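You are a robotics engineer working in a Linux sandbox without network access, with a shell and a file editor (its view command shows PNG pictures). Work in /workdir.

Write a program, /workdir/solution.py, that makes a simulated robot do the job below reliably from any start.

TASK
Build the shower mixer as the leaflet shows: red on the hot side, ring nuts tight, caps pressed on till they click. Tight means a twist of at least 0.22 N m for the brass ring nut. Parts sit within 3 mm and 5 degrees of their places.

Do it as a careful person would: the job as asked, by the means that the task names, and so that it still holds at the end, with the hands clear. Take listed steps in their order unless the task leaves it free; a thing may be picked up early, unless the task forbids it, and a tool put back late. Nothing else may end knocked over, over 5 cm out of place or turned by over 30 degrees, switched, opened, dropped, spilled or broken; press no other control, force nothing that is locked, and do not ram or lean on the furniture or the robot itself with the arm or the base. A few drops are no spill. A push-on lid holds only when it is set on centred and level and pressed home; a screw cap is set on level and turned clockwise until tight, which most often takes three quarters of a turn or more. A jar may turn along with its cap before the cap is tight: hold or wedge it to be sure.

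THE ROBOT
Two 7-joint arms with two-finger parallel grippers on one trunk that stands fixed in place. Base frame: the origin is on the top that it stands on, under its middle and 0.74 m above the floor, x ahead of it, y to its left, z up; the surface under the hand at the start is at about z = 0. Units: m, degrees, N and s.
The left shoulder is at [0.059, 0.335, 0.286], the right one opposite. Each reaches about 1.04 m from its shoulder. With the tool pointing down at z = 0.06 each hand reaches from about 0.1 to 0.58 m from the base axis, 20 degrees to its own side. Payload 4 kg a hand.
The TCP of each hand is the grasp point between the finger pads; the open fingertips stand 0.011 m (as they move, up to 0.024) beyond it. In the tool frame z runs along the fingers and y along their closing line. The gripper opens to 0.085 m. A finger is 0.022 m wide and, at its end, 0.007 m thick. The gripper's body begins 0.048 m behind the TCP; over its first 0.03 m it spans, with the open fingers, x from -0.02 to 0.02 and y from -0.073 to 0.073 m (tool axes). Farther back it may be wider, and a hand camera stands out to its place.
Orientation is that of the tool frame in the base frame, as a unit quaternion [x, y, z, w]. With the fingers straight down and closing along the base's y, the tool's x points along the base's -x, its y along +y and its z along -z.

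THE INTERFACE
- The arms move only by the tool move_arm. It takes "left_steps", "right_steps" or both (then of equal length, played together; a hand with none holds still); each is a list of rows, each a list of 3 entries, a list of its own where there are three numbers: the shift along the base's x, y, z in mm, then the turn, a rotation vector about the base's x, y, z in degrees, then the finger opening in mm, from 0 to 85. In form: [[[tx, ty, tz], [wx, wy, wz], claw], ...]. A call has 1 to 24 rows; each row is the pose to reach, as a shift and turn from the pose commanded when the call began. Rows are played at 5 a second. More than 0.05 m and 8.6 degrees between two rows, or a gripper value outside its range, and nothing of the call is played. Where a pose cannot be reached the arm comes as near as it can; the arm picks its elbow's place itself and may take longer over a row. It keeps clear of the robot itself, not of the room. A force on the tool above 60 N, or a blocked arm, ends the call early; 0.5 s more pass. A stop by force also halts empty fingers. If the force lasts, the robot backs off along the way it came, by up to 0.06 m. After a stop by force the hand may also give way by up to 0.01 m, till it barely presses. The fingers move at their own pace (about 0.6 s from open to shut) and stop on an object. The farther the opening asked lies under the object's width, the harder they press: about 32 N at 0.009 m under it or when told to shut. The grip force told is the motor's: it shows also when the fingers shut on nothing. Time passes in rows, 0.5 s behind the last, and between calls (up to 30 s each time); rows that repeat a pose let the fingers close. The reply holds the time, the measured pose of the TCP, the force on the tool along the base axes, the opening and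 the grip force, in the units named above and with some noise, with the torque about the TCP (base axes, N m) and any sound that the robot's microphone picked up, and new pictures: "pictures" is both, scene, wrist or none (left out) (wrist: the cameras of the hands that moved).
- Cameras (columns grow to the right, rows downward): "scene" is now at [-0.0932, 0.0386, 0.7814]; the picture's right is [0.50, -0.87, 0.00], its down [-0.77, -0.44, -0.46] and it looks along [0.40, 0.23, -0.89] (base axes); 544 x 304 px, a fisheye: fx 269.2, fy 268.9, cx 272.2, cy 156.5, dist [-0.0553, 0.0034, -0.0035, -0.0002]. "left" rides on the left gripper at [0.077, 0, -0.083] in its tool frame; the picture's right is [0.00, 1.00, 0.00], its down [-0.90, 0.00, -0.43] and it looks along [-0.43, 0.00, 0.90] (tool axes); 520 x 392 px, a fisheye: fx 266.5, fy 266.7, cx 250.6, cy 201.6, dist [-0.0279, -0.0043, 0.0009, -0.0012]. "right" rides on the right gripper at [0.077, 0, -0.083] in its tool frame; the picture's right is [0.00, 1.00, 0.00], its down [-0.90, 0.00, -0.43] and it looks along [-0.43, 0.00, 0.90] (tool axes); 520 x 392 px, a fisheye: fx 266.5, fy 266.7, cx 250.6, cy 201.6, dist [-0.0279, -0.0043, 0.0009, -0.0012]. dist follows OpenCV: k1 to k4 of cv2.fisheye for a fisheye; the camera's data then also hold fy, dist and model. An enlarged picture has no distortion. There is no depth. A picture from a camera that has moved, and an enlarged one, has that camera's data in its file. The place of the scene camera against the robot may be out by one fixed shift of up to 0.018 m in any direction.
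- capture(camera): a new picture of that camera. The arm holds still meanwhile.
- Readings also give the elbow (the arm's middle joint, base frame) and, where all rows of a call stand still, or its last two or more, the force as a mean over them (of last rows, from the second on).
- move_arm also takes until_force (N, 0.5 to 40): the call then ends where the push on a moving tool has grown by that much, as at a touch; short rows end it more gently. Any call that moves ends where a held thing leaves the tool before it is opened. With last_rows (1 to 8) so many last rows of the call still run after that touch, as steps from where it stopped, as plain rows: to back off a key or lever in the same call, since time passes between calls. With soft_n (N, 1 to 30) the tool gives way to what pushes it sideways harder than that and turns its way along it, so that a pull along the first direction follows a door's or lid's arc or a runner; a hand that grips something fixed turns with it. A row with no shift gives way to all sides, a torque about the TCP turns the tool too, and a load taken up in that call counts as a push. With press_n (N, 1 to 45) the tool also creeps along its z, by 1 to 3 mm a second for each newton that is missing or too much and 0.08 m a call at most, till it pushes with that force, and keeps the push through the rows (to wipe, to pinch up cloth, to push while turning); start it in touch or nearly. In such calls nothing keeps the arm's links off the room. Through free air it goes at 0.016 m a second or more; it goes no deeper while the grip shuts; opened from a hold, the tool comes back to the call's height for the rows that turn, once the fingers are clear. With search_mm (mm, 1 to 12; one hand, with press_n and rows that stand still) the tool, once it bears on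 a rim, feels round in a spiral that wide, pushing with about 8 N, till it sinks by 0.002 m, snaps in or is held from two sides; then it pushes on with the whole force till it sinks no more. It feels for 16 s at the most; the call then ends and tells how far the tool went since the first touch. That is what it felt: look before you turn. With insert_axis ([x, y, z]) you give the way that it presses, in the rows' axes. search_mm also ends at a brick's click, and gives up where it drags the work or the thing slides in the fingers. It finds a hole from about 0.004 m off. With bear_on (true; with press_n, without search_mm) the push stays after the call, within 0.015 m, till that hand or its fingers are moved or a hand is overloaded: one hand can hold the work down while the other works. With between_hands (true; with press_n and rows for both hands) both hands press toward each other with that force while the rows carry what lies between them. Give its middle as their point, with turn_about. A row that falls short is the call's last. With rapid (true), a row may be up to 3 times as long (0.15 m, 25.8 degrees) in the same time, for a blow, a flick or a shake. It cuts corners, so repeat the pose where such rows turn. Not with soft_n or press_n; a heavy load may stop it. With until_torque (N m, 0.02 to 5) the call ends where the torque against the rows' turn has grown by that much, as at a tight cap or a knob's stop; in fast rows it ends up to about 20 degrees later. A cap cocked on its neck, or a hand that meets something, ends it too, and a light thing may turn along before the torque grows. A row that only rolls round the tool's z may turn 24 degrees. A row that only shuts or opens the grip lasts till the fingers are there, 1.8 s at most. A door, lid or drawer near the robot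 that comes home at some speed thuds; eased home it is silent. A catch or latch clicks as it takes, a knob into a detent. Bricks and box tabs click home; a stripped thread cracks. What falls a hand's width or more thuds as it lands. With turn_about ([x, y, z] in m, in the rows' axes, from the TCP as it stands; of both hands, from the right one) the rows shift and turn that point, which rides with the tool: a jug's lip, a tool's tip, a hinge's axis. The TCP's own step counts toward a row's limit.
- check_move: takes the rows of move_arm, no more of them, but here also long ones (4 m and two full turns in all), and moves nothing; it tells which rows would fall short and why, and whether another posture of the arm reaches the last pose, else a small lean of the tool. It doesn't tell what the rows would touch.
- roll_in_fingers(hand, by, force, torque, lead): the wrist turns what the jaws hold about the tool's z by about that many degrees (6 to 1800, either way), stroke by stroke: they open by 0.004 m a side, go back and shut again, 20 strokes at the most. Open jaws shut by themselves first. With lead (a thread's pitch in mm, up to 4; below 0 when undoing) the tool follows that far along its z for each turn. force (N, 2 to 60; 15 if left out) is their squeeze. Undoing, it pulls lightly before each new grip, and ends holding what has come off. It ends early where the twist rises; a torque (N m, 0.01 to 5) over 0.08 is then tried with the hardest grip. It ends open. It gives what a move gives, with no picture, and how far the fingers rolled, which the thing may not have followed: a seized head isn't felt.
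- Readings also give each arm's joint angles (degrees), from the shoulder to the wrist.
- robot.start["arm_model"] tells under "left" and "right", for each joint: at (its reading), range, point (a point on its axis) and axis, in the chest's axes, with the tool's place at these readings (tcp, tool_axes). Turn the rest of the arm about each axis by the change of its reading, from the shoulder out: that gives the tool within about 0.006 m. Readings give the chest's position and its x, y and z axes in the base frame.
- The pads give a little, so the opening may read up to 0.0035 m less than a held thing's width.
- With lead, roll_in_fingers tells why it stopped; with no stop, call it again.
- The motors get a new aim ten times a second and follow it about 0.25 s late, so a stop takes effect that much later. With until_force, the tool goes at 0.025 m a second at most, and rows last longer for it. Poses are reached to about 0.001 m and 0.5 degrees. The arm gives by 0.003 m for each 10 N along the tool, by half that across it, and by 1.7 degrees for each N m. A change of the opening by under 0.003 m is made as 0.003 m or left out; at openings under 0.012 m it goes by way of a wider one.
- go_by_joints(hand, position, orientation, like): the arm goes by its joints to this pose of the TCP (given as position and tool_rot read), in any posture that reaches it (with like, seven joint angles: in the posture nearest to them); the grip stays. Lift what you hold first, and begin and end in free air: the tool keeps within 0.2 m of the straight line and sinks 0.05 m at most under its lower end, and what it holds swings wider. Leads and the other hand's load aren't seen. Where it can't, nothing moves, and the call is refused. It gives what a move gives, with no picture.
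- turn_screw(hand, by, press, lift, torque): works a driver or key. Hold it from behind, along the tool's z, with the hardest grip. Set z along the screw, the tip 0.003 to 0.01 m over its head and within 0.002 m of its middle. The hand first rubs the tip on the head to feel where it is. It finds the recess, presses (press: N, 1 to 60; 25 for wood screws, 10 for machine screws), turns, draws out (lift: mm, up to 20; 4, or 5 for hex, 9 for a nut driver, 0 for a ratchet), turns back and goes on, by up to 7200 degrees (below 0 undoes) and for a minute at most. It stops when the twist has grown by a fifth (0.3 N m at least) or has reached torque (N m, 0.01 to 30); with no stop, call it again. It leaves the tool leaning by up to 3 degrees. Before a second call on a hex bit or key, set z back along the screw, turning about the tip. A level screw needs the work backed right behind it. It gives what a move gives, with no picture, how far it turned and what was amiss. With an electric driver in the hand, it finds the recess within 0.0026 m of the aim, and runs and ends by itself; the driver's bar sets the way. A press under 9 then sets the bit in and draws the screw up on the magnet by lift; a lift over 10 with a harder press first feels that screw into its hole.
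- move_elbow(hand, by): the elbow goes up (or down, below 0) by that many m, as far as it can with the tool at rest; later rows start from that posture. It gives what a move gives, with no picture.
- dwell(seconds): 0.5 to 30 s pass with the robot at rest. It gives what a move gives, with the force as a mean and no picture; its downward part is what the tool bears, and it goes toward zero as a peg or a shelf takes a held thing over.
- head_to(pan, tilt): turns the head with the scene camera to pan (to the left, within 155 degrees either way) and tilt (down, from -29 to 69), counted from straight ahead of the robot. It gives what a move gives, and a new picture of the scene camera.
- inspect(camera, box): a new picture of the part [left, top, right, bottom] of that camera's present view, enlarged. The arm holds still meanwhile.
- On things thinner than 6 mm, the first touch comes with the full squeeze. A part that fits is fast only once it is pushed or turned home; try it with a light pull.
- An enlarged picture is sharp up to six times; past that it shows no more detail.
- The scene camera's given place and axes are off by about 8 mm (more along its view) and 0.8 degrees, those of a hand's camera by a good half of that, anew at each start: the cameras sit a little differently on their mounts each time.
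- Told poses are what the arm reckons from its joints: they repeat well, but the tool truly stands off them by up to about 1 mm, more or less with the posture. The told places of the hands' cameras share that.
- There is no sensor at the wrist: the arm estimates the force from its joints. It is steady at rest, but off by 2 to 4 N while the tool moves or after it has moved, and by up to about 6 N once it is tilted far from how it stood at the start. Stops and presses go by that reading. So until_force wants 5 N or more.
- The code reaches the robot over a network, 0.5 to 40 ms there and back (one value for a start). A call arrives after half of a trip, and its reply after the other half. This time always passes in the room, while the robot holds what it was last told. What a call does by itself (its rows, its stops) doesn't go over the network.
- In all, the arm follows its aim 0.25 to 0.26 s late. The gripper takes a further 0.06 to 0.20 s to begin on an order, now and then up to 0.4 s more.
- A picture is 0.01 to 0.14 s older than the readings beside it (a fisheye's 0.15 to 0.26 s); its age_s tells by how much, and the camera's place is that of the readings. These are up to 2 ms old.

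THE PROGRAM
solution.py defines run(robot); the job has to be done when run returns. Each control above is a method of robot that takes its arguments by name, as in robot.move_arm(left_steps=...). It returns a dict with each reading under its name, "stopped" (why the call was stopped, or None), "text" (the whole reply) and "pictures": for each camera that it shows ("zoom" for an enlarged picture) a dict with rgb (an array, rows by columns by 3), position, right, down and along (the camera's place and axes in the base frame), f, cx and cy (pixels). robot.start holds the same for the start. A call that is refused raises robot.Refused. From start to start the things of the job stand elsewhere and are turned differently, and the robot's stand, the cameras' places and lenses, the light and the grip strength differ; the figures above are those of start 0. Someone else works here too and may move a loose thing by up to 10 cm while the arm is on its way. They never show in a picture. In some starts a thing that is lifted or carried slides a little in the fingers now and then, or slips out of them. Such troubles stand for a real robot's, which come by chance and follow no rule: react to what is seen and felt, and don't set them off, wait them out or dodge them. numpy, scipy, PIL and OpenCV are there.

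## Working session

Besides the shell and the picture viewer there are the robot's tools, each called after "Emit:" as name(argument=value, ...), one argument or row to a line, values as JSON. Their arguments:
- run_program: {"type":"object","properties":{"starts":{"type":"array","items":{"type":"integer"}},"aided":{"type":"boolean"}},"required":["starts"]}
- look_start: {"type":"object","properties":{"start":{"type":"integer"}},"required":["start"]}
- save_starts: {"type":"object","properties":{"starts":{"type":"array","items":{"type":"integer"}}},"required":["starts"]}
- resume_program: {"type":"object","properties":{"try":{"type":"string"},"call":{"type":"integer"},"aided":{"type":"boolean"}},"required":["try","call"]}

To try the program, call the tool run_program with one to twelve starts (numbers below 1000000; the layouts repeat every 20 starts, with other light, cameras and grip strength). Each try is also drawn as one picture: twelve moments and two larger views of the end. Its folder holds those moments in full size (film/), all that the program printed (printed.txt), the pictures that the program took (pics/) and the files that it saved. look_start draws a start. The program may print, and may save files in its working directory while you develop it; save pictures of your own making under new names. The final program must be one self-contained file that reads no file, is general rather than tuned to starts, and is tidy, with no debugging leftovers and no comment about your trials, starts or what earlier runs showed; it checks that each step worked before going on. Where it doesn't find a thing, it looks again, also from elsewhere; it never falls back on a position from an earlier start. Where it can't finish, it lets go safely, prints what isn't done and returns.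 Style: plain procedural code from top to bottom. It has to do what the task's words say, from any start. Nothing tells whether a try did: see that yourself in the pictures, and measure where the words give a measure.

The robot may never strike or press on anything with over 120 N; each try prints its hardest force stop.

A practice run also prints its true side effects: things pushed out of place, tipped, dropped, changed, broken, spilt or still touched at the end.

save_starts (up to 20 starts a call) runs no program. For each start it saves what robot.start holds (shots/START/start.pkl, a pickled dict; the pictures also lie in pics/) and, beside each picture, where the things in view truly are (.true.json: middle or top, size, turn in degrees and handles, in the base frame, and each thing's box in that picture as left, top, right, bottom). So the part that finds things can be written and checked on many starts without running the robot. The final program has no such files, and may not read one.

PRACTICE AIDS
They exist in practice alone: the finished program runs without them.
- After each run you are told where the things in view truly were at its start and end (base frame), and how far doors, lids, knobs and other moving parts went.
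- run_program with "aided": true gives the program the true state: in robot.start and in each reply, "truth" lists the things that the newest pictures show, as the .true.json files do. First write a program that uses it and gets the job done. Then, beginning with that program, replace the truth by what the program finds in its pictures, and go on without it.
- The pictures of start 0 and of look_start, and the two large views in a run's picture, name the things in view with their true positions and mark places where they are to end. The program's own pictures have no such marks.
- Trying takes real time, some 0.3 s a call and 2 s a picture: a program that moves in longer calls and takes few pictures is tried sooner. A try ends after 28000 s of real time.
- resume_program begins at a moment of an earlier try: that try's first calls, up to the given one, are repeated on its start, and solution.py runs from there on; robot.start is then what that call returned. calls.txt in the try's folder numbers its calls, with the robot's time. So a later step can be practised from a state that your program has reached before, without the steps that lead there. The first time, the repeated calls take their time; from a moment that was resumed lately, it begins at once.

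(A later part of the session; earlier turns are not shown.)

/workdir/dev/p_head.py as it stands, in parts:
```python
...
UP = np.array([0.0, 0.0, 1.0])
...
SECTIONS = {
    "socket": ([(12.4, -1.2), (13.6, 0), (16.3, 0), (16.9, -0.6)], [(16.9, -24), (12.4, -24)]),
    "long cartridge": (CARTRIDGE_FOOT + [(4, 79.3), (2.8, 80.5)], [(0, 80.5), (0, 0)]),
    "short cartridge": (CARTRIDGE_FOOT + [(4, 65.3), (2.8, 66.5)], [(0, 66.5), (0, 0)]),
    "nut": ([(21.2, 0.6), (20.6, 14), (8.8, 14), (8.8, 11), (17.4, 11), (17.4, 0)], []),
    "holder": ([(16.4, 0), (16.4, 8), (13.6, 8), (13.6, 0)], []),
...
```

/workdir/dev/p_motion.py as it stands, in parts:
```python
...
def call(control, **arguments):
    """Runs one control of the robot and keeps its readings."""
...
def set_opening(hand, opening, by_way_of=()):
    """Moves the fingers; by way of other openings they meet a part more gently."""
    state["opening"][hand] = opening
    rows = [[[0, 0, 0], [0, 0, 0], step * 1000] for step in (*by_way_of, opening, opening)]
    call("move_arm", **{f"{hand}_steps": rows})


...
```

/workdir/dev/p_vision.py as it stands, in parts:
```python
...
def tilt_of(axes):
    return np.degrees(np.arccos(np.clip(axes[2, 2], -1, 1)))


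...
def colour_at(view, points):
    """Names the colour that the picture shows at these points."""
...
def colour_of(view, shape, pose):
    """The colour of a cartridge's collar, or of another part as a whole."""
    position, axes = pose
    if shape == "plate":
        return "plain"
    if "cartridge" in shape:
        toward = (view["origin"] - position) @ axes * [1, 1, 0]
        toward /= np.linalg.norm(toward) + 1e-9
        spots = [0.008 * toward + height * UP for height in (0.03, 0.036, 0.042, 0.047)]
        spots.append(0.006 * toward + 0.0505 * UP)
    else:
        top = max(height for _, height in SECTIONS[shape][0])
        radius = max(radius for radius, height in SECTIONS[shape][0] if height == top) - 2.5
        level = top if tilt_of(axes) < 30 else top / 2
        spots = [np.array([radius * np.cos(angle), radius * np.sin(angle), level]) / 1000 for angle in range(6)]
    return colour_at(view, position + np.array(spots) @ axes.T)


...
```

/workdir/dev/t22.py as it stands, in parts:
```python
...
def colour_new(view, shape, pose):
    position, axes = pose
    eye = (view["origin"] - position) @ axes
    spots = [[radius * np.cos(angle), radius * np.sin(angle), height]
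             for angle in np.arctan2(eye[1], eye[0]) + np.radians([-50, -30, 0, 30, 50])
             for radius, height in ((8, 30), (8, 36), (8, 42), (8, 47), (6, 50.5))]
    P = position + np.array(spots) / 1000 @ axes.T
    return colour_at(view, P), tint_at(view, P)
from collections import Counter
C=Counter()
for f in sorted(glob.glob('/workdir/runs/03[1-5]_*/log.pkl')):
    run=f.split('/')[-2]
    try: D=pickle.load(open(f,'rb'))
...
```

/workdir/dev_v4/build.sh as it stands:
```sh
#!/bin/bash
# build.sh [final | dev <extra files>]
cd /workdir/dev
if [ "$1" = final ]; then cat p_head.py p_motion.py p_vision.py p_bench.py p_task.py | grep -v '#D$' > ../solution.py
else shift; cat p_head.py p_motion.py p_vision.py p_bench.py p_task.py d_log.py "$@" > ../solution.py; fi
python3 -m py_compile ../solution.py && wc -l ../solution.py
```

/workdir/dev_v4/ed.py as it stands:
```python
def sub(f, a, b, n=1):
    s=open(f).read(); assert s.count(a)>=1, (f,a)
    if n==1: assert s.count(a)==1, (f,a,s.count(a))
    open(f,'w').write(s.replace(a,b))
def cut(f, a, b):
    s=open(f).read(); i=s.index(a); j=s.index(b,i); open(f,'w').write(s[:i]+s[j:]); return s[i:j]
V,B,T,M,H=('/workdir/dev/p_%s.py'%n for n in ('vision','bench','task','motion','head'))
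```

```bash
cd /workdir; python3 - <<'EOF'
exec(open('/workdir/dev/ed.py').read())
sub(M,'''    call("move_arm", **{f"{hand}_steps": rows})
''','''    if "left the tool" in call("move_arm", **{f"{hand}_steps": rows})["text"]:
        call("move_arm", **{f"{hand}_steps": rows[-2:]})
''')
sub(V,'''        toward = (view["origin"] - position) @ axes * [1, 1, 0]
        toward /= np.linalg.norm(toward) + 1e-9
        spots = [0.008 * toward + height * UP for height in (0.03, 0.036, 0.042, 0.047)]
        spots.append(0.006 * toward + 0.0505 * UP)
    else:
        top = max(height for _, height in SECTIONS[shape][0])
        radius = max(radius for radius, height in SECTIONS[shape][0] if height == top) - 2.5
        level = top if tilt_of(axes) < 30 else top / 2
        spots = [np.array([radius * np.cos(angle), radius * np.sin(angle), level]) / 1000 for angle in range(6)]
    return colour_at(view, position + np.array(spots) @ axes.T)
''','''        eye = (view["origin"] - position) @ axes
        angles = np.arctan2(eye[1], eye[0]) + np.radians([0] if stands else [-50, -30, 0, 30, 50])
        circles = [(8, 30), (8, 36), (8, 42), (8, 47), (6, 50.5)]
    else:
        top = max(height for _, height in SECTIONS[shape][0])
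        radius = max(radius for radius, height in SECTIONS[shape][0] if height == top) - 2.5
        angles, circles = range(6), [(radius, top if stands else top / 2)]
    spots = [[radius * np.cos(angle), radius * np.sin(angle), level] for radius, level in circles for angle in angles]
    return colour_at(view, position + np.array(spots) / 1000 @ axes.T)
''')
sub(V,'''    """The colour of a cartridge's collar, or of another part as a whole."""
    position, axes = pose
''','''    """The colour of a cartridge's collar, or of another part as a whole. A lying collar glares along its top."""
    position, axes = pose
    stands = tilt_of(axes) < 30
''')
EOF
sed -n '/^def colour_of/,/^def stem_shows/p' dev/p_vision.py; python3 dev/t22.py | tail -5; dev/build.sh dev
```

```text
def colour_of(view, shape, pose):
    """The colour of a cartridge's collar, or of another part as a whole. A lying collar glares along its top."""
    position, axes = pose
    stands = tilt_of(axes) < 30
    if shape == "plate":
        return "plain"
    if "cartridge" in shape:
        eye = (view["origin"] - position) @ axes
        angles = np.arctan2(eye[1], eye[0]) + np.radians([0] if stands else [-50, -30, 0, 30, 50])
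        circles = [(8, 30), (8, 36), (8, 42), (8, 47), (6, 50.5)]
    else:
        top = max(height for _, height in SECTIONS[shape][0])
        radius = max(radius for radius, height in SECTIONS[shape][0] if height == top) - 2.5
        angles, circles = range(6), [(radius, top if stands else top / 2)]
    spots = [[radius * np.cos(angle), radius * np.sin(angle), level] for radius, level in circles for angle in angles]
    return colour_at(view, position + np.array(spots) / 1000 @ axes.T)


def stem_shows(view, shape, pose):
031_start2 51 long cartridge 0.69 0 [310.  45.  74.] blue plain [20. 24. 30.]
Counter({('long cartridge', 'red', 'red', np.True_): 112, ('long cartridge', 'red', 'red', np.False_): 91, ('short cartridge', 'plain', 'plain', np.False_): 82, ('long cartridge', 'blue', 'blue', np.False_): 63, ('short cartridge', 'plain', 'plain', np.True_): 48, ('long cartridge', 'blue', 'blue', np.True_): 24, ('long cartridge', 'blue', 'plain', np.False_): 1})
1557 ../solution.py
```

Emit:
run_program(
  starts=[49,50,52,54,56,57,58,60,63,111],
  aided=false,
)

```text
start 49: the program ran to its end; ended at 2077 s after 781 calls; force stops 0; side effects: none; picture: runs/036_start49/film.png
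truly, at the start (base frame, m): red mixer cartridge middle [0.402, 0.334, 0.04], turned 63.0 degrees; white mixer cartridge middle [0.35, 0.32, 0.037], turned -90.0 degrees; blue mixer cartridge middle [0.35, 0.44, 0.044], turned -90.0 degrees; chrome cover plate middle [0.355, -0.159, 0.015], turned -86.0 degrees; chrome sleeve middle [0.278, -0.094, 0.011], turned -86.0 degrees; black fluted handle middle [0.21, -0.093, 0.015], turned -86.0 degrees; chrome sleeve middle [0.283, -0.164, 0.011], turned -86.0 degrees; black fluted handle middle [0.215, -0.173, 0.015], turned -86.0 degrees; brass ring nut middle [0.278, 0.447, 0.011], turned -90.0 degrees; brass ring nut middle [0.278, 0.38, 0.011], turned -90.0 degrees; brass ring nut middle [0.278, 0.312, 0.011], turned -90.0 degrees; red index cap middle [0.212, 0.345, 0.011], turned -90.0 degrees; blue index cap middle [0.212, 0.415, 0.011], turned -90.0 degrees; chrome diverter cap middle [0.251, -0.246, 0.016], turned -86.0 degrees; shower mixer leaflet middle [0.552, 0.097, 0.133], turned -91.0 degrees; shower mixer body middle [0.31, 0.12, 0.029], turned -90.0 degrees
truly, at the end (base frame, m): red mixer cartridge middle [0.311, 0.194, 0.076], turned -178.0 degrees; white mixer cartridge middle [0.311, 0.12, 0.069], turned -136.0 degrees; blue mixer cartridge middle [0.311, 0.044, 0.076], turned -156.0 degrees; chrome cover plate middle [0.312, 0.12, 0.066], turned -90.0 degrees; chrome sleeve middle [0.311, 0.195, 0.078], turned -86.0 degrees; black fluted handle middle [0.311, 0.195, 0.097], turned -72.0 degrees; chrome sleeve middle [0.311, 0.044, 0.078], turned 94.0 degrees; black fluted handle middle [0.311, 0.044, 0.097], turned -116.0 degrees; brass ring nut middle [0.31, 0.195, 0.055], turned -88.0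 degrees; brass ring nut middle [0.311, 0.045, 0.055], turned -151.0 degrees; brass ring nut middle [0.31, 0.12, 0.055], turned -143.0 degrees; red index cap middle [0.311, 0.194, 0.115], turned 152.0 degrees; blue index cap middle [0.311, 0.044, 0.115], turned 9.0 degrees; chrome diverter cap middle [0.311, 0.12, 0.099], turned -120.0 degrees; teal beach shorts middle [0.534, 0.54, 0.034], its own corners (two of the hem, then the upper outer ends) [[0.488, 0.551, 0.001], [0.497, 0.422, 0.001], [0.602, 0.422, 0.006], [0.627, 0.571, 0.002]], the middle of its top edge [0.554, 0.465, 0.001], 18% lying open; cartridge tray middle [0.28, 0.38, 0.006], turned -90.0 degrees
The mixer is built.

start 50: the program ran to its end; ended at 1055 s after 464 calls; force stops 0; side effects: none; picture: runs/036_start50/film.png
truly, at the start (base frame, m): red mixer cartridge middle [0.41, 0.245, 0.04], turned -178.0 degrees; white mixer cartridge middle [0.35, 0.32, 0.037], turned -90.0 degrees; blue mixer cartridge middle [0.35, 0.44, 0.044], turned -90.0 degrees; chrome cover plate middle [0.35, -0.165, 0.015], turned -95.0 degrees; chrome sleeve middle [0.284, -0.089, 0.011], turned -95.0 degrees; black fluted handle middle [0.217, -0.079, 0.015], turned -95.0 degrees; chrome sleeve middle [0.278, -0.159, 0.011], turned -95.0 degrees; black fluted handle middle [0.21, -0.158, 0.015], turned -95.0 degrees; brass ring nut middle [0.278, 0.447, 0.011], turned -90.0 degrees; brass ring nut middle [0.278, 0.38, 0.011], turned -90.0 degrees; brass ring nut middle [0.278, 0.312, 0.011], turned -90.0 degrees; red index cap middle [0.212, 0.345, 0.011], turned -90.0 degrees; blue index cap middle [0.212, 0.415, 0.011], turned -90.0 degrees; chrome diverter cap middle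 [0.234, -0.236, 0.016], turned -95.0 degrees; shower mixer leaflet middle [0.554, 0.123, 0.133], turned -89.0 degrees; teal beach shorts middle [0.534, 0.54, 0.034], its own corners (two of the hem, then the upper outer ends) [[0.488, 0.551, 0.001], [0.497, 0.422, 0.001], [0.602, 0.422, 0.006], [0.627, 0.571, 0.002]], the middle of its top edge [0.554, 0.465, 0.001], 18% lying open
truly, at the end (base frame, m): red mixer cartridge middle [0.311, 0.195, 0.076], turned -42.0 degrees; white mixer cartridge middle [0.311, 0.119, 0.069], turned -129.0 degrees; blue mixer cartridge middle [0.311, 0.045, 0.076], turned -146.0 degrees; chrome cover plate middle [0.311, 0.12, 0.066], turned -90.0 degrees; chrome sleeve middle [0.311, 0.194, 0.078], turned -86.0 degrees; black fluted handle middle [0.311, 0.044, 0.097], turned -86.0 degrees; chrome sleeve middle [0.31, 0.045, 0.078], turned -113.0 degrees; black fluted handle middle [0.311, 0.195, 0.097], turned -87.0 degrees; brass ring nut middle [0.311, 0.195, 0.055], turned -88.0 degrees; brass ring nut middle [0.31, 0.045, 0.055], turned -150.0 degrees; brass ring nut middle [0.311, 0.12, 0.055], turned -143.0 degrees; red index cap middle [0.311, 0.195, 0.115], turned 151.0 degrees; blue index cap middle [0.311, 0.045, 0.115], turned 67.0 degrees; chrome diverter cap middle [0.311, 0.119, 0.099], turned -75.0 degrees; teal beach shorts middle [0.534, 0.54, 0.034], its own corners (two of the hem, then the upper outer ends) [[0.488, 0.551, 0.001], [0.497, 0.422, 0.001], [0.602, 0.422, 0.006], [0.627, 0.571, 0.002]], the middle of its top edge [0.554, 0.465, 0.001], 18% lying open; cartridge tray middle [0.28, 0.38, 0.006], turned -90.0 degrees
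The mixer is built.

start 52: the program ran to its end; ended at 1034 s after 428 calls; force stops 0; side effects: none; picture: runs/036_start52/film.png
truly, at the start (base frame, m): red mixer cartridge middle [0.409, 0.355, 0.04], turned -66.0 degrees; white mixer cartridge middle [0.35, 0.308, 0.037], turned -94.0 degrees; blue mixer cartridge middle [0.358, 0.427, 0.044], turned -94.0 degrees; chrome cover plate middle [0.35, -0.17, 0.015], turned -90.0 degrees; chrome sleeve middle [0.278, -0.1, 0.011], turned -90.0 degrees; black fluted handle middle [0.21, -0.095, 0.015], turned -90.0 degrees; chrome sleeve middle [0.278, -0.17, 0.011], turned -90.0 degrees; black fluted handle middle [0.21, -0.175, 0.015], turned -90.0 degrees; brass ring nut middle [0.287, 0.44, 0.011], turned -94.0 degrees; brass ring nut middle [0.283, 0.372, 0.011], turned -94.0 degrees; brass ring nut middle [0.278, 0.305, 0.011], turned -94.0 degrees; red index cap middle [0.214, 0.342, 0.011], turned -94.0 degrees; blue index cap middle [0.219, 0.412, 0.011], turned -94.0 degrees; chrome diverter cap middle [0.24, -0.25, 0.016], turned -90.0 degrees; shower mixer leaflet middle [0.535, 0.102, 0.133], turned -90.0 degrees; teal beach shorts middle [0.534, 0.54, 0.034], its own corners (two of the hem, then the upper outer ends) [[0.488, 0.551, 0.001], [0.497, 0.422, 0.001], [0.602, 0.422, 0.006], [0.627, 0.571, 0.002]], the middle of its top edge [0.554, 0.465, 0.001], 18% lying open
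truly, at the end (base frame, m): red mixer cartridge middle [0.311, 0.194, 0.076], turned 113.0 degrees; white mixer cartridge middle [0.311, 0.119, 0.069], turned -138.0 degrees; blue mixer cartridge middle [0.311, 0.044, 0.076], turned -146.0 degrees; chrome cover plate middle [0.311, 0.12, 0.066], turned -90.0 degrees; chrome sleeve middle [0.311, 0.195, 0.078], turned -99.0 degrees; black fluted handle middle [0.311, 0.194, 0.097], turned -172.0 degrees; chrome sleeve middle [0.311, 0.045, 0.078], turned 98.0 degrees; black fluted handle middle [0.311, 0.044, 0.097], turned -105.0 degrees; brass ring nut middle [0.31, 0.195, 0.055], turned -87.0 degrees; brass ring nut middle [0.311, 0.045, 0.055], turned -153.0 degrees; brass ring nut middle [0.31, 0.12, 0.055], turned -139.0 degrees; red index cap middle [0.311, 0.194, 0.115], turned 121.0 degrees; blue index cap middle [0.311, 0.044, 0.115], turned 56.0 degrees; chrome diverter cap middle [0.311, 0.119, 0.099], turned -75.0 degrees; teal beach shorts middle [0.534, 0.54, 0.034], its own corners (two of the hem, then the upper outer ends) [[0.488, 0.551, 0.001], [0.497, 0.422, 0.001], [0.602, 0.422, 0.006], [0.627, 0.571, 0.002]], the middle of its top edge [0.554, 0.465, 0.001], 18% lying open; cartridge tray middle [0.284, 0.372, 0.006], turned -94.0 degrees
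The mixer is built.

start 54: the program ran to its end; ended at 1001 s after 435 calls; force stops 0; side effects: none; picture: runs/036_start54/film.png
truly, at the start (base frame, m): red mixer cartridge middle [0.331, 0.411, 0.044], turned -73.0 degrees; white mixer cartridge middle [0.346, 0.37, 0.037], turned -163.0 degrees; blue mixer cartridge middle [0.352, 0.457, 0.044], turned -86.0 degrees; chrome cover plate middle [0.35, -0.17, 0.015], turned -90.0 degrees; chrome sleeve middle [0.278, -0.1, 0.011], turned -90.0 degrees; black fluted handle middle [0.21, -0.095, 0.015], turned -90.0 degrees; chrome sleeve middle [0.278, -0.17, 0.011], turned -90.0 degrees; black fluted handle middle [0.21, -0.175, 0.015], turned -90.0 degrees; brass ring nut middle [0.28, 0.46, 0.011], turned -86.0 degrees; brass ring nut middle [0.284, 0.392, 0.011], turned -86.0 degrees; brass ring nut middle [0.289, 0.325, 0.011], turned -86.0 degrees; red index cap middle [0.221, 0.353, 0.011], turned -86.0 degrees; blue index cap middle [0.216, 0.423, 0.011], turned -86.0 degrees; chrome diverter cap middle [0.24, -0.25, 0.016], turned -90.0 degrees; teal beach shorts middle [0.534, 0.54, 0.034], its own corners (two of the hem, then the upper outer ends) [[0.488, 0.551, 0.001], [0.497, 0.422, 0.001], [0.602, 0.422, 0.006], [0.627, 0.571, 0.002]], the middle of its top edge [0.554, 0.465, 0.001], 18% lying open; shower mixer leaflet middle [0.527, 0.096, 0.133], turned -90.0 degrees
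truly, at the end (base frame, m): red mixer cartridge middle [0.311, 0.195, 0.076], turned 159.0 degrees; white mixer cartridge middle [0.311, 0.119, 0.069], turned 122.0 degrees; blue mixer cartridge middle [0.31, 0.044, 0.076], turned -161.0 degrees; chrome cover plate middle [0.311, 0.119, 0.066], turned -90.0 degrees; chrome sleeve middle [0.311, 0.195, 0.078], turned -89.0 degrees; black fluted handle middle [0.311, 0.195, 0.097], turned -172.0 degrees; chrome sleeve middle [0.31, 0.044, 0.078], turned 90.0 degrees; black fluted handle middle [0.31, 0.045, 0.097], turned -120.0 degrees; brass ring nut middle [0.31, 0.195, 0.055], turned -95.0 degrees; brass ring nut middle [0.31, 0.045, 0.055], turned -101.0 degrees; brass ring nut middle [0.31, 0.12, 0.055], turned -123.0 degrees; red index cap middle [0.311, 0.195, 0.115], turned 40.0 degrees; blue index cap middle [0.31, 0.044, 0.115], turned 57.0 degrees; chrome diverter cap middle [0.311, 0.119, 0.099], turned -75.0 degrees; teal beach shorts middle [0.534, 0.54, 0.034], its own corners (two of the hem, then the upper outer ends) [[0.488, 0.551, 0.001], [0.497, 0.422, 0.001], [0.602, 0.422, 0.006], [0.627, 0.571, 0.002]], the middle of its top edge [0.554, 0.465, 0.001], 18% lying open; cartridge tray middle [0.286, 0.392, 0.006], turned -86.0 degrees
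The mixer is built.

start 56: the program ran to its end; ended at 979 s after 422 calls; force stops 0; side effects: none; picture: runs/036_start56/film.png
truly, at the start (base frame, m): red mixer cartridge middle [0.33, 0.303, 0.044], turned 35.0 degrees; white mixer cartridge middle [0.41, 0.295, 0.033], turned -86.0 degrees; blue mixer cartridge middle [0.345, 0.447, 0.044], turned -89.0 degrees; chrome cover plate middle [0.358, -0.159, 0.015], turned -90.0 degrees; chrome sleeve middle [0.286, -0.089, 0.011], turned -90.0 degrees; black fluted handle middle [0.218, -0.083, 0.015], turned -90.0 degrees; chrome sleeve middle [0.286, -0.159, 0.011], turned -90.0 degrees; black fluted handle middle [0.218, -0.163, 0.015], turned -90.0 degrees; brass ring nut middle [0.273, 0.453, 0.011], turned -89.0 degrees; brass ring nut middle [0.274, 0.386, 0.011], turned -89.0 degrees; brass ring nut middle [0.275, 0.318, 0.011], turned -89.0 degrees; red index cap middle [0.209, 0.35, 0.011], turned -89.0 degrees; blue index cap middle [0.208, 0.42, 0.011], turned -89.0 degrees; chrome diverter cap middle [0.247, -0.239, 0.016], turned -90.0 degrees; teal beach shorts middle [0.534, 0.54, 0.034], its own corners (two of the hem, then the upper outer ends) [[0.488, 0.551, 0.001], [0.497, 0.422, 0.001], [0.602, 0.422, 0.006], [0.627, 0.571, 0.002]], the middle of its top edge [0.554, 0.465, 0.001], 18% lying open; shower mixer leaflet middle [0.549, 0.105, 0.133], turned -88.0 degrees
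truly, at the end (base frame, m): red mixer cartridge middle [0.311, 0.195, 0.076], turned 20.0 degrees; white mixer cartridge middle [0.311, 0.12, 0.069], turned 26.0 degrees; blue mixer cartridge middle [0.31, 0.045, 0.076], turned -165.0 degrees; chrome cover plate middle [0.31, 0.119, 0.066], turned -90.0 degrees; chrome sleeve middle [0.311, 0.195, 0.078], turned -45.0 degrees; black fluted handle middle [0.31, 0.045, 0.097], turned -105.0 degrees; chrome sleeve middle [0.31, 0.045, 0.078], turned -90.0 degrees; black fluted handle middle [0.311, 0.195, 0.097], turned -90.0 degrees; brass ring nut middle [0.31, 0.045, 0.055], turned -52.0 degrees; brass ring nut middle [0.31, 0.12, 0.055], turned -138.0 degrees; brass ring nut middle [0.31, 0.195, 0.055], turned -117.0 degrees; red index cap middle [0.311, 0.195, 0.115], turned 157.0 degrees; blue index cap middle [0.31, 0.045, 0.115], turned 35.0 degrees; chrome diverter cap middle [0.311, 0.12, 0.099], turned -75.0 degrees; teal beach shorts middle [0.534, 0.54, 0.034], its own corners (two of the hem, then the upper outer ends) [[0.488, 0.551, 0.001], [0.497, 0.422, 0.001], [0.602, 0.422, 0.006], [0.627, 0.571, 0.002]], the middle of its top edge [0.554, 0.465, 0.001], 18% lying open; cartridge tray middle [0.276, 0.386, 0.006], turned -89.0 degrees
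The mixer is built.

start 57: the program ran to its end; ended at 994 s after 423 calls; force stops 0; side effects: none; picture: runs/036_start57/film.png
truly, at the start (base frame, m): red mixer cartridge middle [0.35, 0.38, 0.044], turned -90.0 degrees; white mixer cartridge middle [0.403, 0.355, 0.033], turned 169.0 degrees; blue mixer cartridge middle [0.35, 0.44, 0.044], turned -90.0 degrees; chrome cover plate middle [0.35, -0.17, 0.015], turned -90.0 degrees; chrome sleeve middle [0.278, -0.1, 0.011], turned -90.0 degrees; black fluted handle middle [0.21, -0.095, 0.015], turned -90.0 degrees; chrome sleeve middle [0.278, -0.17, 0.011], turned -90.0 degrees; black fluted handle middle [0.21, -0.175, 0.015], turned -90.0 degrees; brass ring nut middle [0.278, 0.447, 0.011], turned -90.0 degrees; brass ring nut middle [0.278, 0.38, 0.011], turned -90.0 degrees; brass ring nut middle [0.278, 0.312, 0.011], turned -90.0 degrees; red index cap middle [0.212, 0.345, 0.011], turned -90.0 degrees; blue index cap middle [0.212, 0.415, 0.011], turned -90.0 degrees; chrome diverter cap middle [0.24, -0.25, 0.016], turned -90.0 degrees; teal beach shorts middle [0.534, 0.54, 0.034], its own corners (two of the hem, then the upper outer ends) [[0.488, 0.551, 0.001], [0.497, 0.422, 0.001], [0.602, 0.422, 0.006], [0.627, 0.571, 0.002]], the middle of its top edge [0.554, 0.465, 0.001], 18% lying open; shower mixer leaflet middle [0.541, 0.092, 0.133], turned -90.0 degrees
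truly, at the end (base frame, m): red mixer cartridge middle [0.311, 0.195, 0.076], turned -78.0 degrees; white mixer cartridge middle [0.311, 0.12, 0.069], turned -26.0 degrees; blue mixer cartridge middle [0.31, 0.045, 0.076], turned -157.0 degrees; chrome cover plate middle [0.31, 0.12, 0.066], turned -89.0 degrees; chrome sleeve middle [0.31, 0.195, 0.078], turned -45.0 degrees; black fluted handle middle [0.31, 0.045, 0.097], turned -104.0 degrees; chrome sleeve middle [0.309, 0.045, 0.078], turned -89.0 degrees; black fluted handle middle [0.311, 0.195, 0.097], turned -97.0 degrees; brass ring nut middle [0.31, 0.195, 0.055], turned -89.0 degrees; brass ring nut middle [0.31, 0.045, 0.055], turned 8.0 degrees; brass ring nut middle [0.31, 0.12, 0.055], turned -143.0 degrees; red index cap middle [0.311, 0.195, 0.115], turned 151.0 degrees; blue index cap middle [0.31, 0.045, 0.115], turned 83.0 degrees; chrome diverter cap middle [0.311, 0.12, 0.099], turned -75.0 degrees; teal beach shorts middle [0.534, 0.54, 0.034], its own corners (two of the hem, then the upper outer ends) [[0.488, 0.551, 0.001], [0.497, 0.422, 0.001], [0.602, 0.422, 0.006], [0.627, 0.571, 0.002]], the middle of its top edge [0.554, 0.465, 0.001], 18% lying open; cartridge tray middle [0.28, 0.38, 0.006], turned -90.0 degrees
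The mixer is built.

start 58: the program ran to its end; ended at 1307 s after 588 calls; force stops 0; side effects: none; picture: runs/036_start58/film.png
truly, at the start (base frame, m): red mixer cartridge middle [0.404, 0.291, 0.04], turned 63.0 degrees; white mixer cartridge middle [0.35, 0.32, 0.037], turned -90.0 degrees; blue mixer cartridge middle [0.35, 0.44, 0.044], turned -90.0 degrees; chrome cover plate middle [0.359, -0.16, 0.015], turned -86.0 degrees; chrome sleeve middle [0.282, -0.096, 0.011], turned -86.0 degrees; black fluted handle middle [0.213, -0.096, 0.015], turned -86.0 degrees; chrome sleeve middle [0.287, -0.166, 0.011], turned -86.0 degrees; black fluted handle middle [0.22, -0.176, 0.015], turned -86.0 degrees; brass ring nut middle [0.278, 0.447, 0.011], turned -90.0 degrees; brass ring nut middle [0.278, 0.38, 0.011], turned -90.0 degrees; brass ring nut middle [0.278, 0.312, 0.011], turned -90.0 degrees; red index cap middle [0.212, 0.345, 0.011], turned -90.0 degrees; blue index cap middle [0.212, 0.415, 0.011], turned -90.0 degrees; chrome diverter cap middle [0.255, -0.248, 0.016], turned -86.0 degrees; shower mixer leaflet middle [0.545, 0.104, 0.133], turned -87.0 degrees; shower mixer body middle [0.31, 0.12, 0.029], turned -90.0 degrees
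truly, at the end (base frame, m): red mixer cartridge middle [0.308, 0.189, 0.076], turned -173.0 degrees; white mixer cartridge middle [0.304, 0.115, 0.069], turned -139.0 degrees; blue mixer cartridge middle [0.298, 0.04, 0.077], turned -160.0 degrees; chrome cover plate middle [0.359, -0.16, 0.015], turned -86.0 degrees; chrome sleeve middle [0.282, -0.096, 0.011], turned -86.0 degrees; black fluted handle middle [0.213, -0.096, 0.015], turned -86.0 degrees; chrome sleeve middle [0.287, -0.166, 0.011], turned -86.0 degrees; black fluted handle middle [0.22, -0.176, 0.015], turned -86.0 degrees; brass ring nut middle [0.308, 0.19, 0.055], turned -90.0 degrees; brass ring nut middle [0.189, 0.02, 0.007], turned -93.0 degrees; brass ring nut middle [0.304, 0.115, 0.06], turned -143.0 degrees; red index cap middle [0.212, 0.345, 0.011], turned -90.0 degrees; blue index cap middle [0.212, 0.415, 0.011], turned -90.0 degrees; chrome diverter cap middle [0.255, -0.248, 0.016], turned -86.0 degrees; teal beach shorts middle [0.534, 0.54, 0.034], its own corners (two of the hem, then the upper outer ends) [[0.488, 0.551, 0.001], [0.497, 0.422, 0.001], [0.602, 0.422, 0.006], [0.627, 0.571, 0.002]], the middle of its top edge [0.554, 0.465, 0.001], 18% lying open; cartridge tray middle [0.28, 0.38, 0.006], turned -90.0 degrees
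Stopping: the nut does not go home.
Not done: middle ring nut, cold ring nut, cover plate, hot sleeve, cold sleeve, hot handle, cold handle, red index cap, blue index cap, diverter cap

start 60: the program ran to its end; ended at 938 s after 400 calls; force stops 0; side effects: none; picture: runs/036_start60/film.png
truly, at the start (base frame, m): red mixer cartridge middle [0.349, 0.42, 0.044], turned 75.0 degrees; white mixer cartridge middle [0.403, 0.429, 0.033], turned -80.0 degrees; blue mixer cartridge middle [0.35, 0.54, 0.044], turned -90.0 degrees; chrome cover plate middle [0.357, -0.073, 0.015], turned -93.0 degrees; chrome sleeve middle [0.288, 0.0, 0.011], turned -93.0 degrees; black fluted handle middle [0.22, 0.008, 0.015], turned -93.0 degrees; chrome sleeve middle [0.285, -0.07, 0.011], turned -93.0 degrees; black fluted handle middle [0.216, -0.072, 0.015], turned -93.0 degrees; brass ring nut middle [0.278, 0.547, 0.011], turned -90.0 degrees; brass ring nut middle [0.301, 0.479, 0.011], turned 91.0 degrees; brass ring nut middle [0.278, 0.412, 0.011], turned -90.0 degrees; red index cap middle [0.212, 0.445, 0.011], turned -90.0 degrees; blue index cap middle [0.212, 0.515, 0.011], turned -90.0 degrees; chrome diverter cap middle [0.243, -0.148, 0.016], turned -93.0 degrees; shower mixer leaflet middle [0.542, 0.235, 0.133], turned -89.0 degrees; shower mixer body middle [0.31, 0.22, 0.029], turned -90.0 degrees
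truly, at the end (base frame, m): red mixer cartridge middle [0.311, 0.295, 0.076], turned 60.0 degrees; white mixer cartridge middle [0.311, 0.22, 0.069], turned 79.0 degrees; blue mixer cartridge middle [0.31, 0.145, 0.076], turned -173.0 degrees; chrome cover plate middle [0.312, 0.22, 0.066], turned -90.0 degrees; chrome sleeve middle [0.31, 0.144, 0.078], turned -93.0 degrees; black fluted handle middle [0.311, 0.145, 0.097], turned -70.0 degrees; chrome sleeve middle [0.311, 0.295, 0.078], turned -96.0 degrees; black fluted handle middle [0.311, 0.295, 0.097], turned -63.0 degrees; brass ring nut middle [0.311, 0.295, 0.055], turned 101.0 degrees; brass ring nut middle [0.31, 0.22, 0.055], turned -5.0 degrees; brass ring nut middle [0.31, 0.145, 0.055], turned -105.0 degrees; red index cap middle [0.311, 0.295, 0.115], turned 129.0 degrees; blue index cap middle [0.31, 0.145, 0.115], turned 105.0 degrees; chrome diverter cap middle [0.311, 0.22, 0.099], turned -68.0 degrees; cartridge tray middle [0.28, 0.48, 0.006], turned -90.0 degrees; teal beach shorts middle [0.534, 0.64, 0.034], its own corners (two of the hem, then the upper outer ends) [[0.489, 0.651, 0.001], [0.497, 0.522, 0.001], [0.602, 0.522, 0.006], [0.627, 0.671, 0.002]], the middle of its top edge [0.554, 0.565, 0.001], 18% lying open
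The mixer is built.

start 63: the program ran to its end; ended at 971 s after 409 calls; force stops 0; side effects: none; picture: runs/036_start63/film.png
truly, at the start (base frame, m): red mixer cartridge middle [0.35, 0.38, 0.044], turned -90.0 degrees; white mixer cartridge middle [0.407, 0.341, 0.033], turned -179.0 degrees; blue mixer cartridge middle [0.35, 0.44, 0.044], turned -90.0 degrees; chrome cover plate middle [0.355, -0.164, 0.015], turned -93.0 degrees; chrome sleeve middle [0.287, -0.09, 0.011], turned -93.0 degrees; black fluted handle middle [0.22, -0.081, 0.015], turned -93.0 degrees; chrome sleeve middle [0.283, -0.16, 0.011], turned -93.0 degrees; black fluted handle middle [0.215, -0.161, 0.015], turned -93.0 degrees; brass ring nut middle [0.278, 0.447, 0.011], turned -90.0 degrees; brass ring nut middle [0.278, 0.38, 0.011], turned -90.0 degrees; brass ring nut middle [0.278, 0.312, 0.011], turned -90.0 degrees; red index cap middle [0.212, 0.345, 0.011], turned -90.0 degrees; blue index cap middle [0.212, 0.415, 0.011], turned -90.0 degrees; chrome diverter cap middle [0.241, -0.238, 0.016], turned -93.0 degrees; shower mixer leaflet middle [0.54, 0.108, 0.133], turned -88.0 degrees; shower mixer body middle [0.31, 0.12, 0.029], turned -90.0 degrees
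truly, at the end (base frame, m): red mixer cartridge middle [0.311, 0.195, 0.076], turned -75.0 degrees; white mixer cartridge middle [0.31, 0.119, 0.069], turned -14.0 degrees; blue mixer cartridge middle [0.31, 0.044, 0.076], turned -157.0 degrees; chrome cover plate middle [0.311, 0.12, 0.066], turned -90.0 degrees; chrome sleeve middle [0.31, 0.195, 0.078], turned -85.0 degrees; black fluted handle middle [0.31, 0.195, 0.097], turned -71.0 degrees; chrome sleeve middle [0.31, 0.044, 0.078], turned 94.0 degrees; black fluted handle middle [0.31, 0.044, 0.097], turned -116.0 degrees; brass ring nut middle [0.31, 0.195, 0.055], turned -97.0 degrees; brass ring nut middle [0.31, 0.045, 0.055], turned -149.0 degrees; brass ring nut middle [0.31, 0.12, 0.055], turned -139.0 degrees; red index cap middle [0.311, 0.195, 0.115], turned 151.0 degrees; blue index cap middle [0.31, 0.044, 0.115], turned 38.0 degrees; chrome diverter cap middle [0.31, 0.119, 0.099], turned -77.0 degrees; teal beach shorts middle [0.534, 0.54, 0.034], its own corners (two of the hem, then the upper outer ends) [[0.488, 0.551, 0.001], [0.497, 0.422, 0.001], [0.602, 0.422, 0.006], [0.627, 0.571, 0.002]], the middle of its top edge [0.554, 0.465, 0.001], 18% lying open; cartridge tray middle [0.28, 0.38, 0.006], turned -90.0 degrees
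The mixer is built.

start 111: the program ran to its end; ended at 1167 s after 485 calls; force stops 0; side effects: none; picture: runs/036_start111/film.png
truly, at the start (base frame, m): red mixer cartridge middle [0.342, 0.299, 0.04], turned -46.0 degrees; white mixer cartridge middle [0.3, 0.37, 0.037], turned -90.0 degrees; blue mixer cartridge middle [0.3, 0.49, 0.044], turned -90.0 degrees; chrome cover plate middle [0.3, -0.12, 0.015], turned -90.0 degrees; chrome sleeve middle [0.351, 0.026, 0.007], turned 104.0 degrees; black fluted handle middle [0.16, -0.045, 0.015], turned -90.0 degrees; chrome sleeve middle [0.228, -0.12, 0.011], turned -90.0 degrees; black fluted handle middle [0.16, -0.125, 0.015], turned -90.0 degrees; brass ring nut middle [0.228, 0.497, 0.011], turned -90.0 degrees; brass ring nut middle [0.228, 0.43, 0.011], turned -90.0 degrees; brass ring nut middle [0.228, 0.362, 0.011], turned -90.0 degrees; red index cap middle [0.162, 0.395, 0.011], turned -90.0 degrees; blue index cap middle [0.162, 0.465, 0.011], turned -90.0 degrees; chrome diverter cap middle [0.19, -0.2, 0.016], turned -90.0 degrees; teal beach shorts middle [0.484, 0.591, 0.034], its own corners (two of the hem, then the upper outer ends) [[0.439, 0.601, 0.001], [0.447, 0.472, 0.001], [0.552, 0.472, 0.006], [0.577, 0.621, 0.002]], the middle of its top edge [0.504, 0.515, 0.001], 18% lying open; shower mixer leaflet middle [0.49, 0.188, 0.133], turned -88.0 degrees
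truly, at the end (base frame, m): red mixer cartridge middle [0.26, 0.245, 0.076], turned 104.0 degrees; white mixer cartridge middle [0.26, 0.169, 0.069], turned 98.0 degrees; blue mixer cartridge middle [0.26, 0.094, 0.076], turned -173.0 degrees; chrome cover plate middle [0.26, 0.169, 0.066], turned -90.0 degrees; chrome sleeve middle [0.26, 0.095, 0.078], turned -172.0 degrees; black fluted handle middle [0.261, 0.245, 0.097], turned -53.0 degrees; chrome sleeve middle [0.26, 0.246, 0.078], turned 113.0 degrees; black fluted handle middle [0.26, 0.094, 0.098], turned -120.0 degrees; brass ring nut middle [0.26, 0.245, 0.055], turned -134.0 degrees; brass ring nut middle [0.26, 0.17, 0.055], turned -89.0 degrees; brass ring nut middle [0.26, 0.095, 0.055], turned -91.0 degrees; red index cap middle [0.26, 0.245, 0.115], turned -30.0 degrees; blue index cap middle [0.26, 0.094, 0.115], turned -9.0 degrees; chrome diverter cap middle [0.26, 0.169, 0.099], turned -64.0 degrees; teal beach shorts middle [0.484, 0.591, 0.034], its own corners (two of the hem, then the upper outer ends) [[0.439, 0.601, 0.001], [0.447, 0.472, 0.001], [0.552, 0.472, 0.006], [0.577, 0.621, 0.002]], the middle of its top edge [0.504, 0.515, 0.001], 18% lying open; cartridge tray middle [0.23, 0.43, 0.006], turned -90.0 degrees
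The mixer is built.
```

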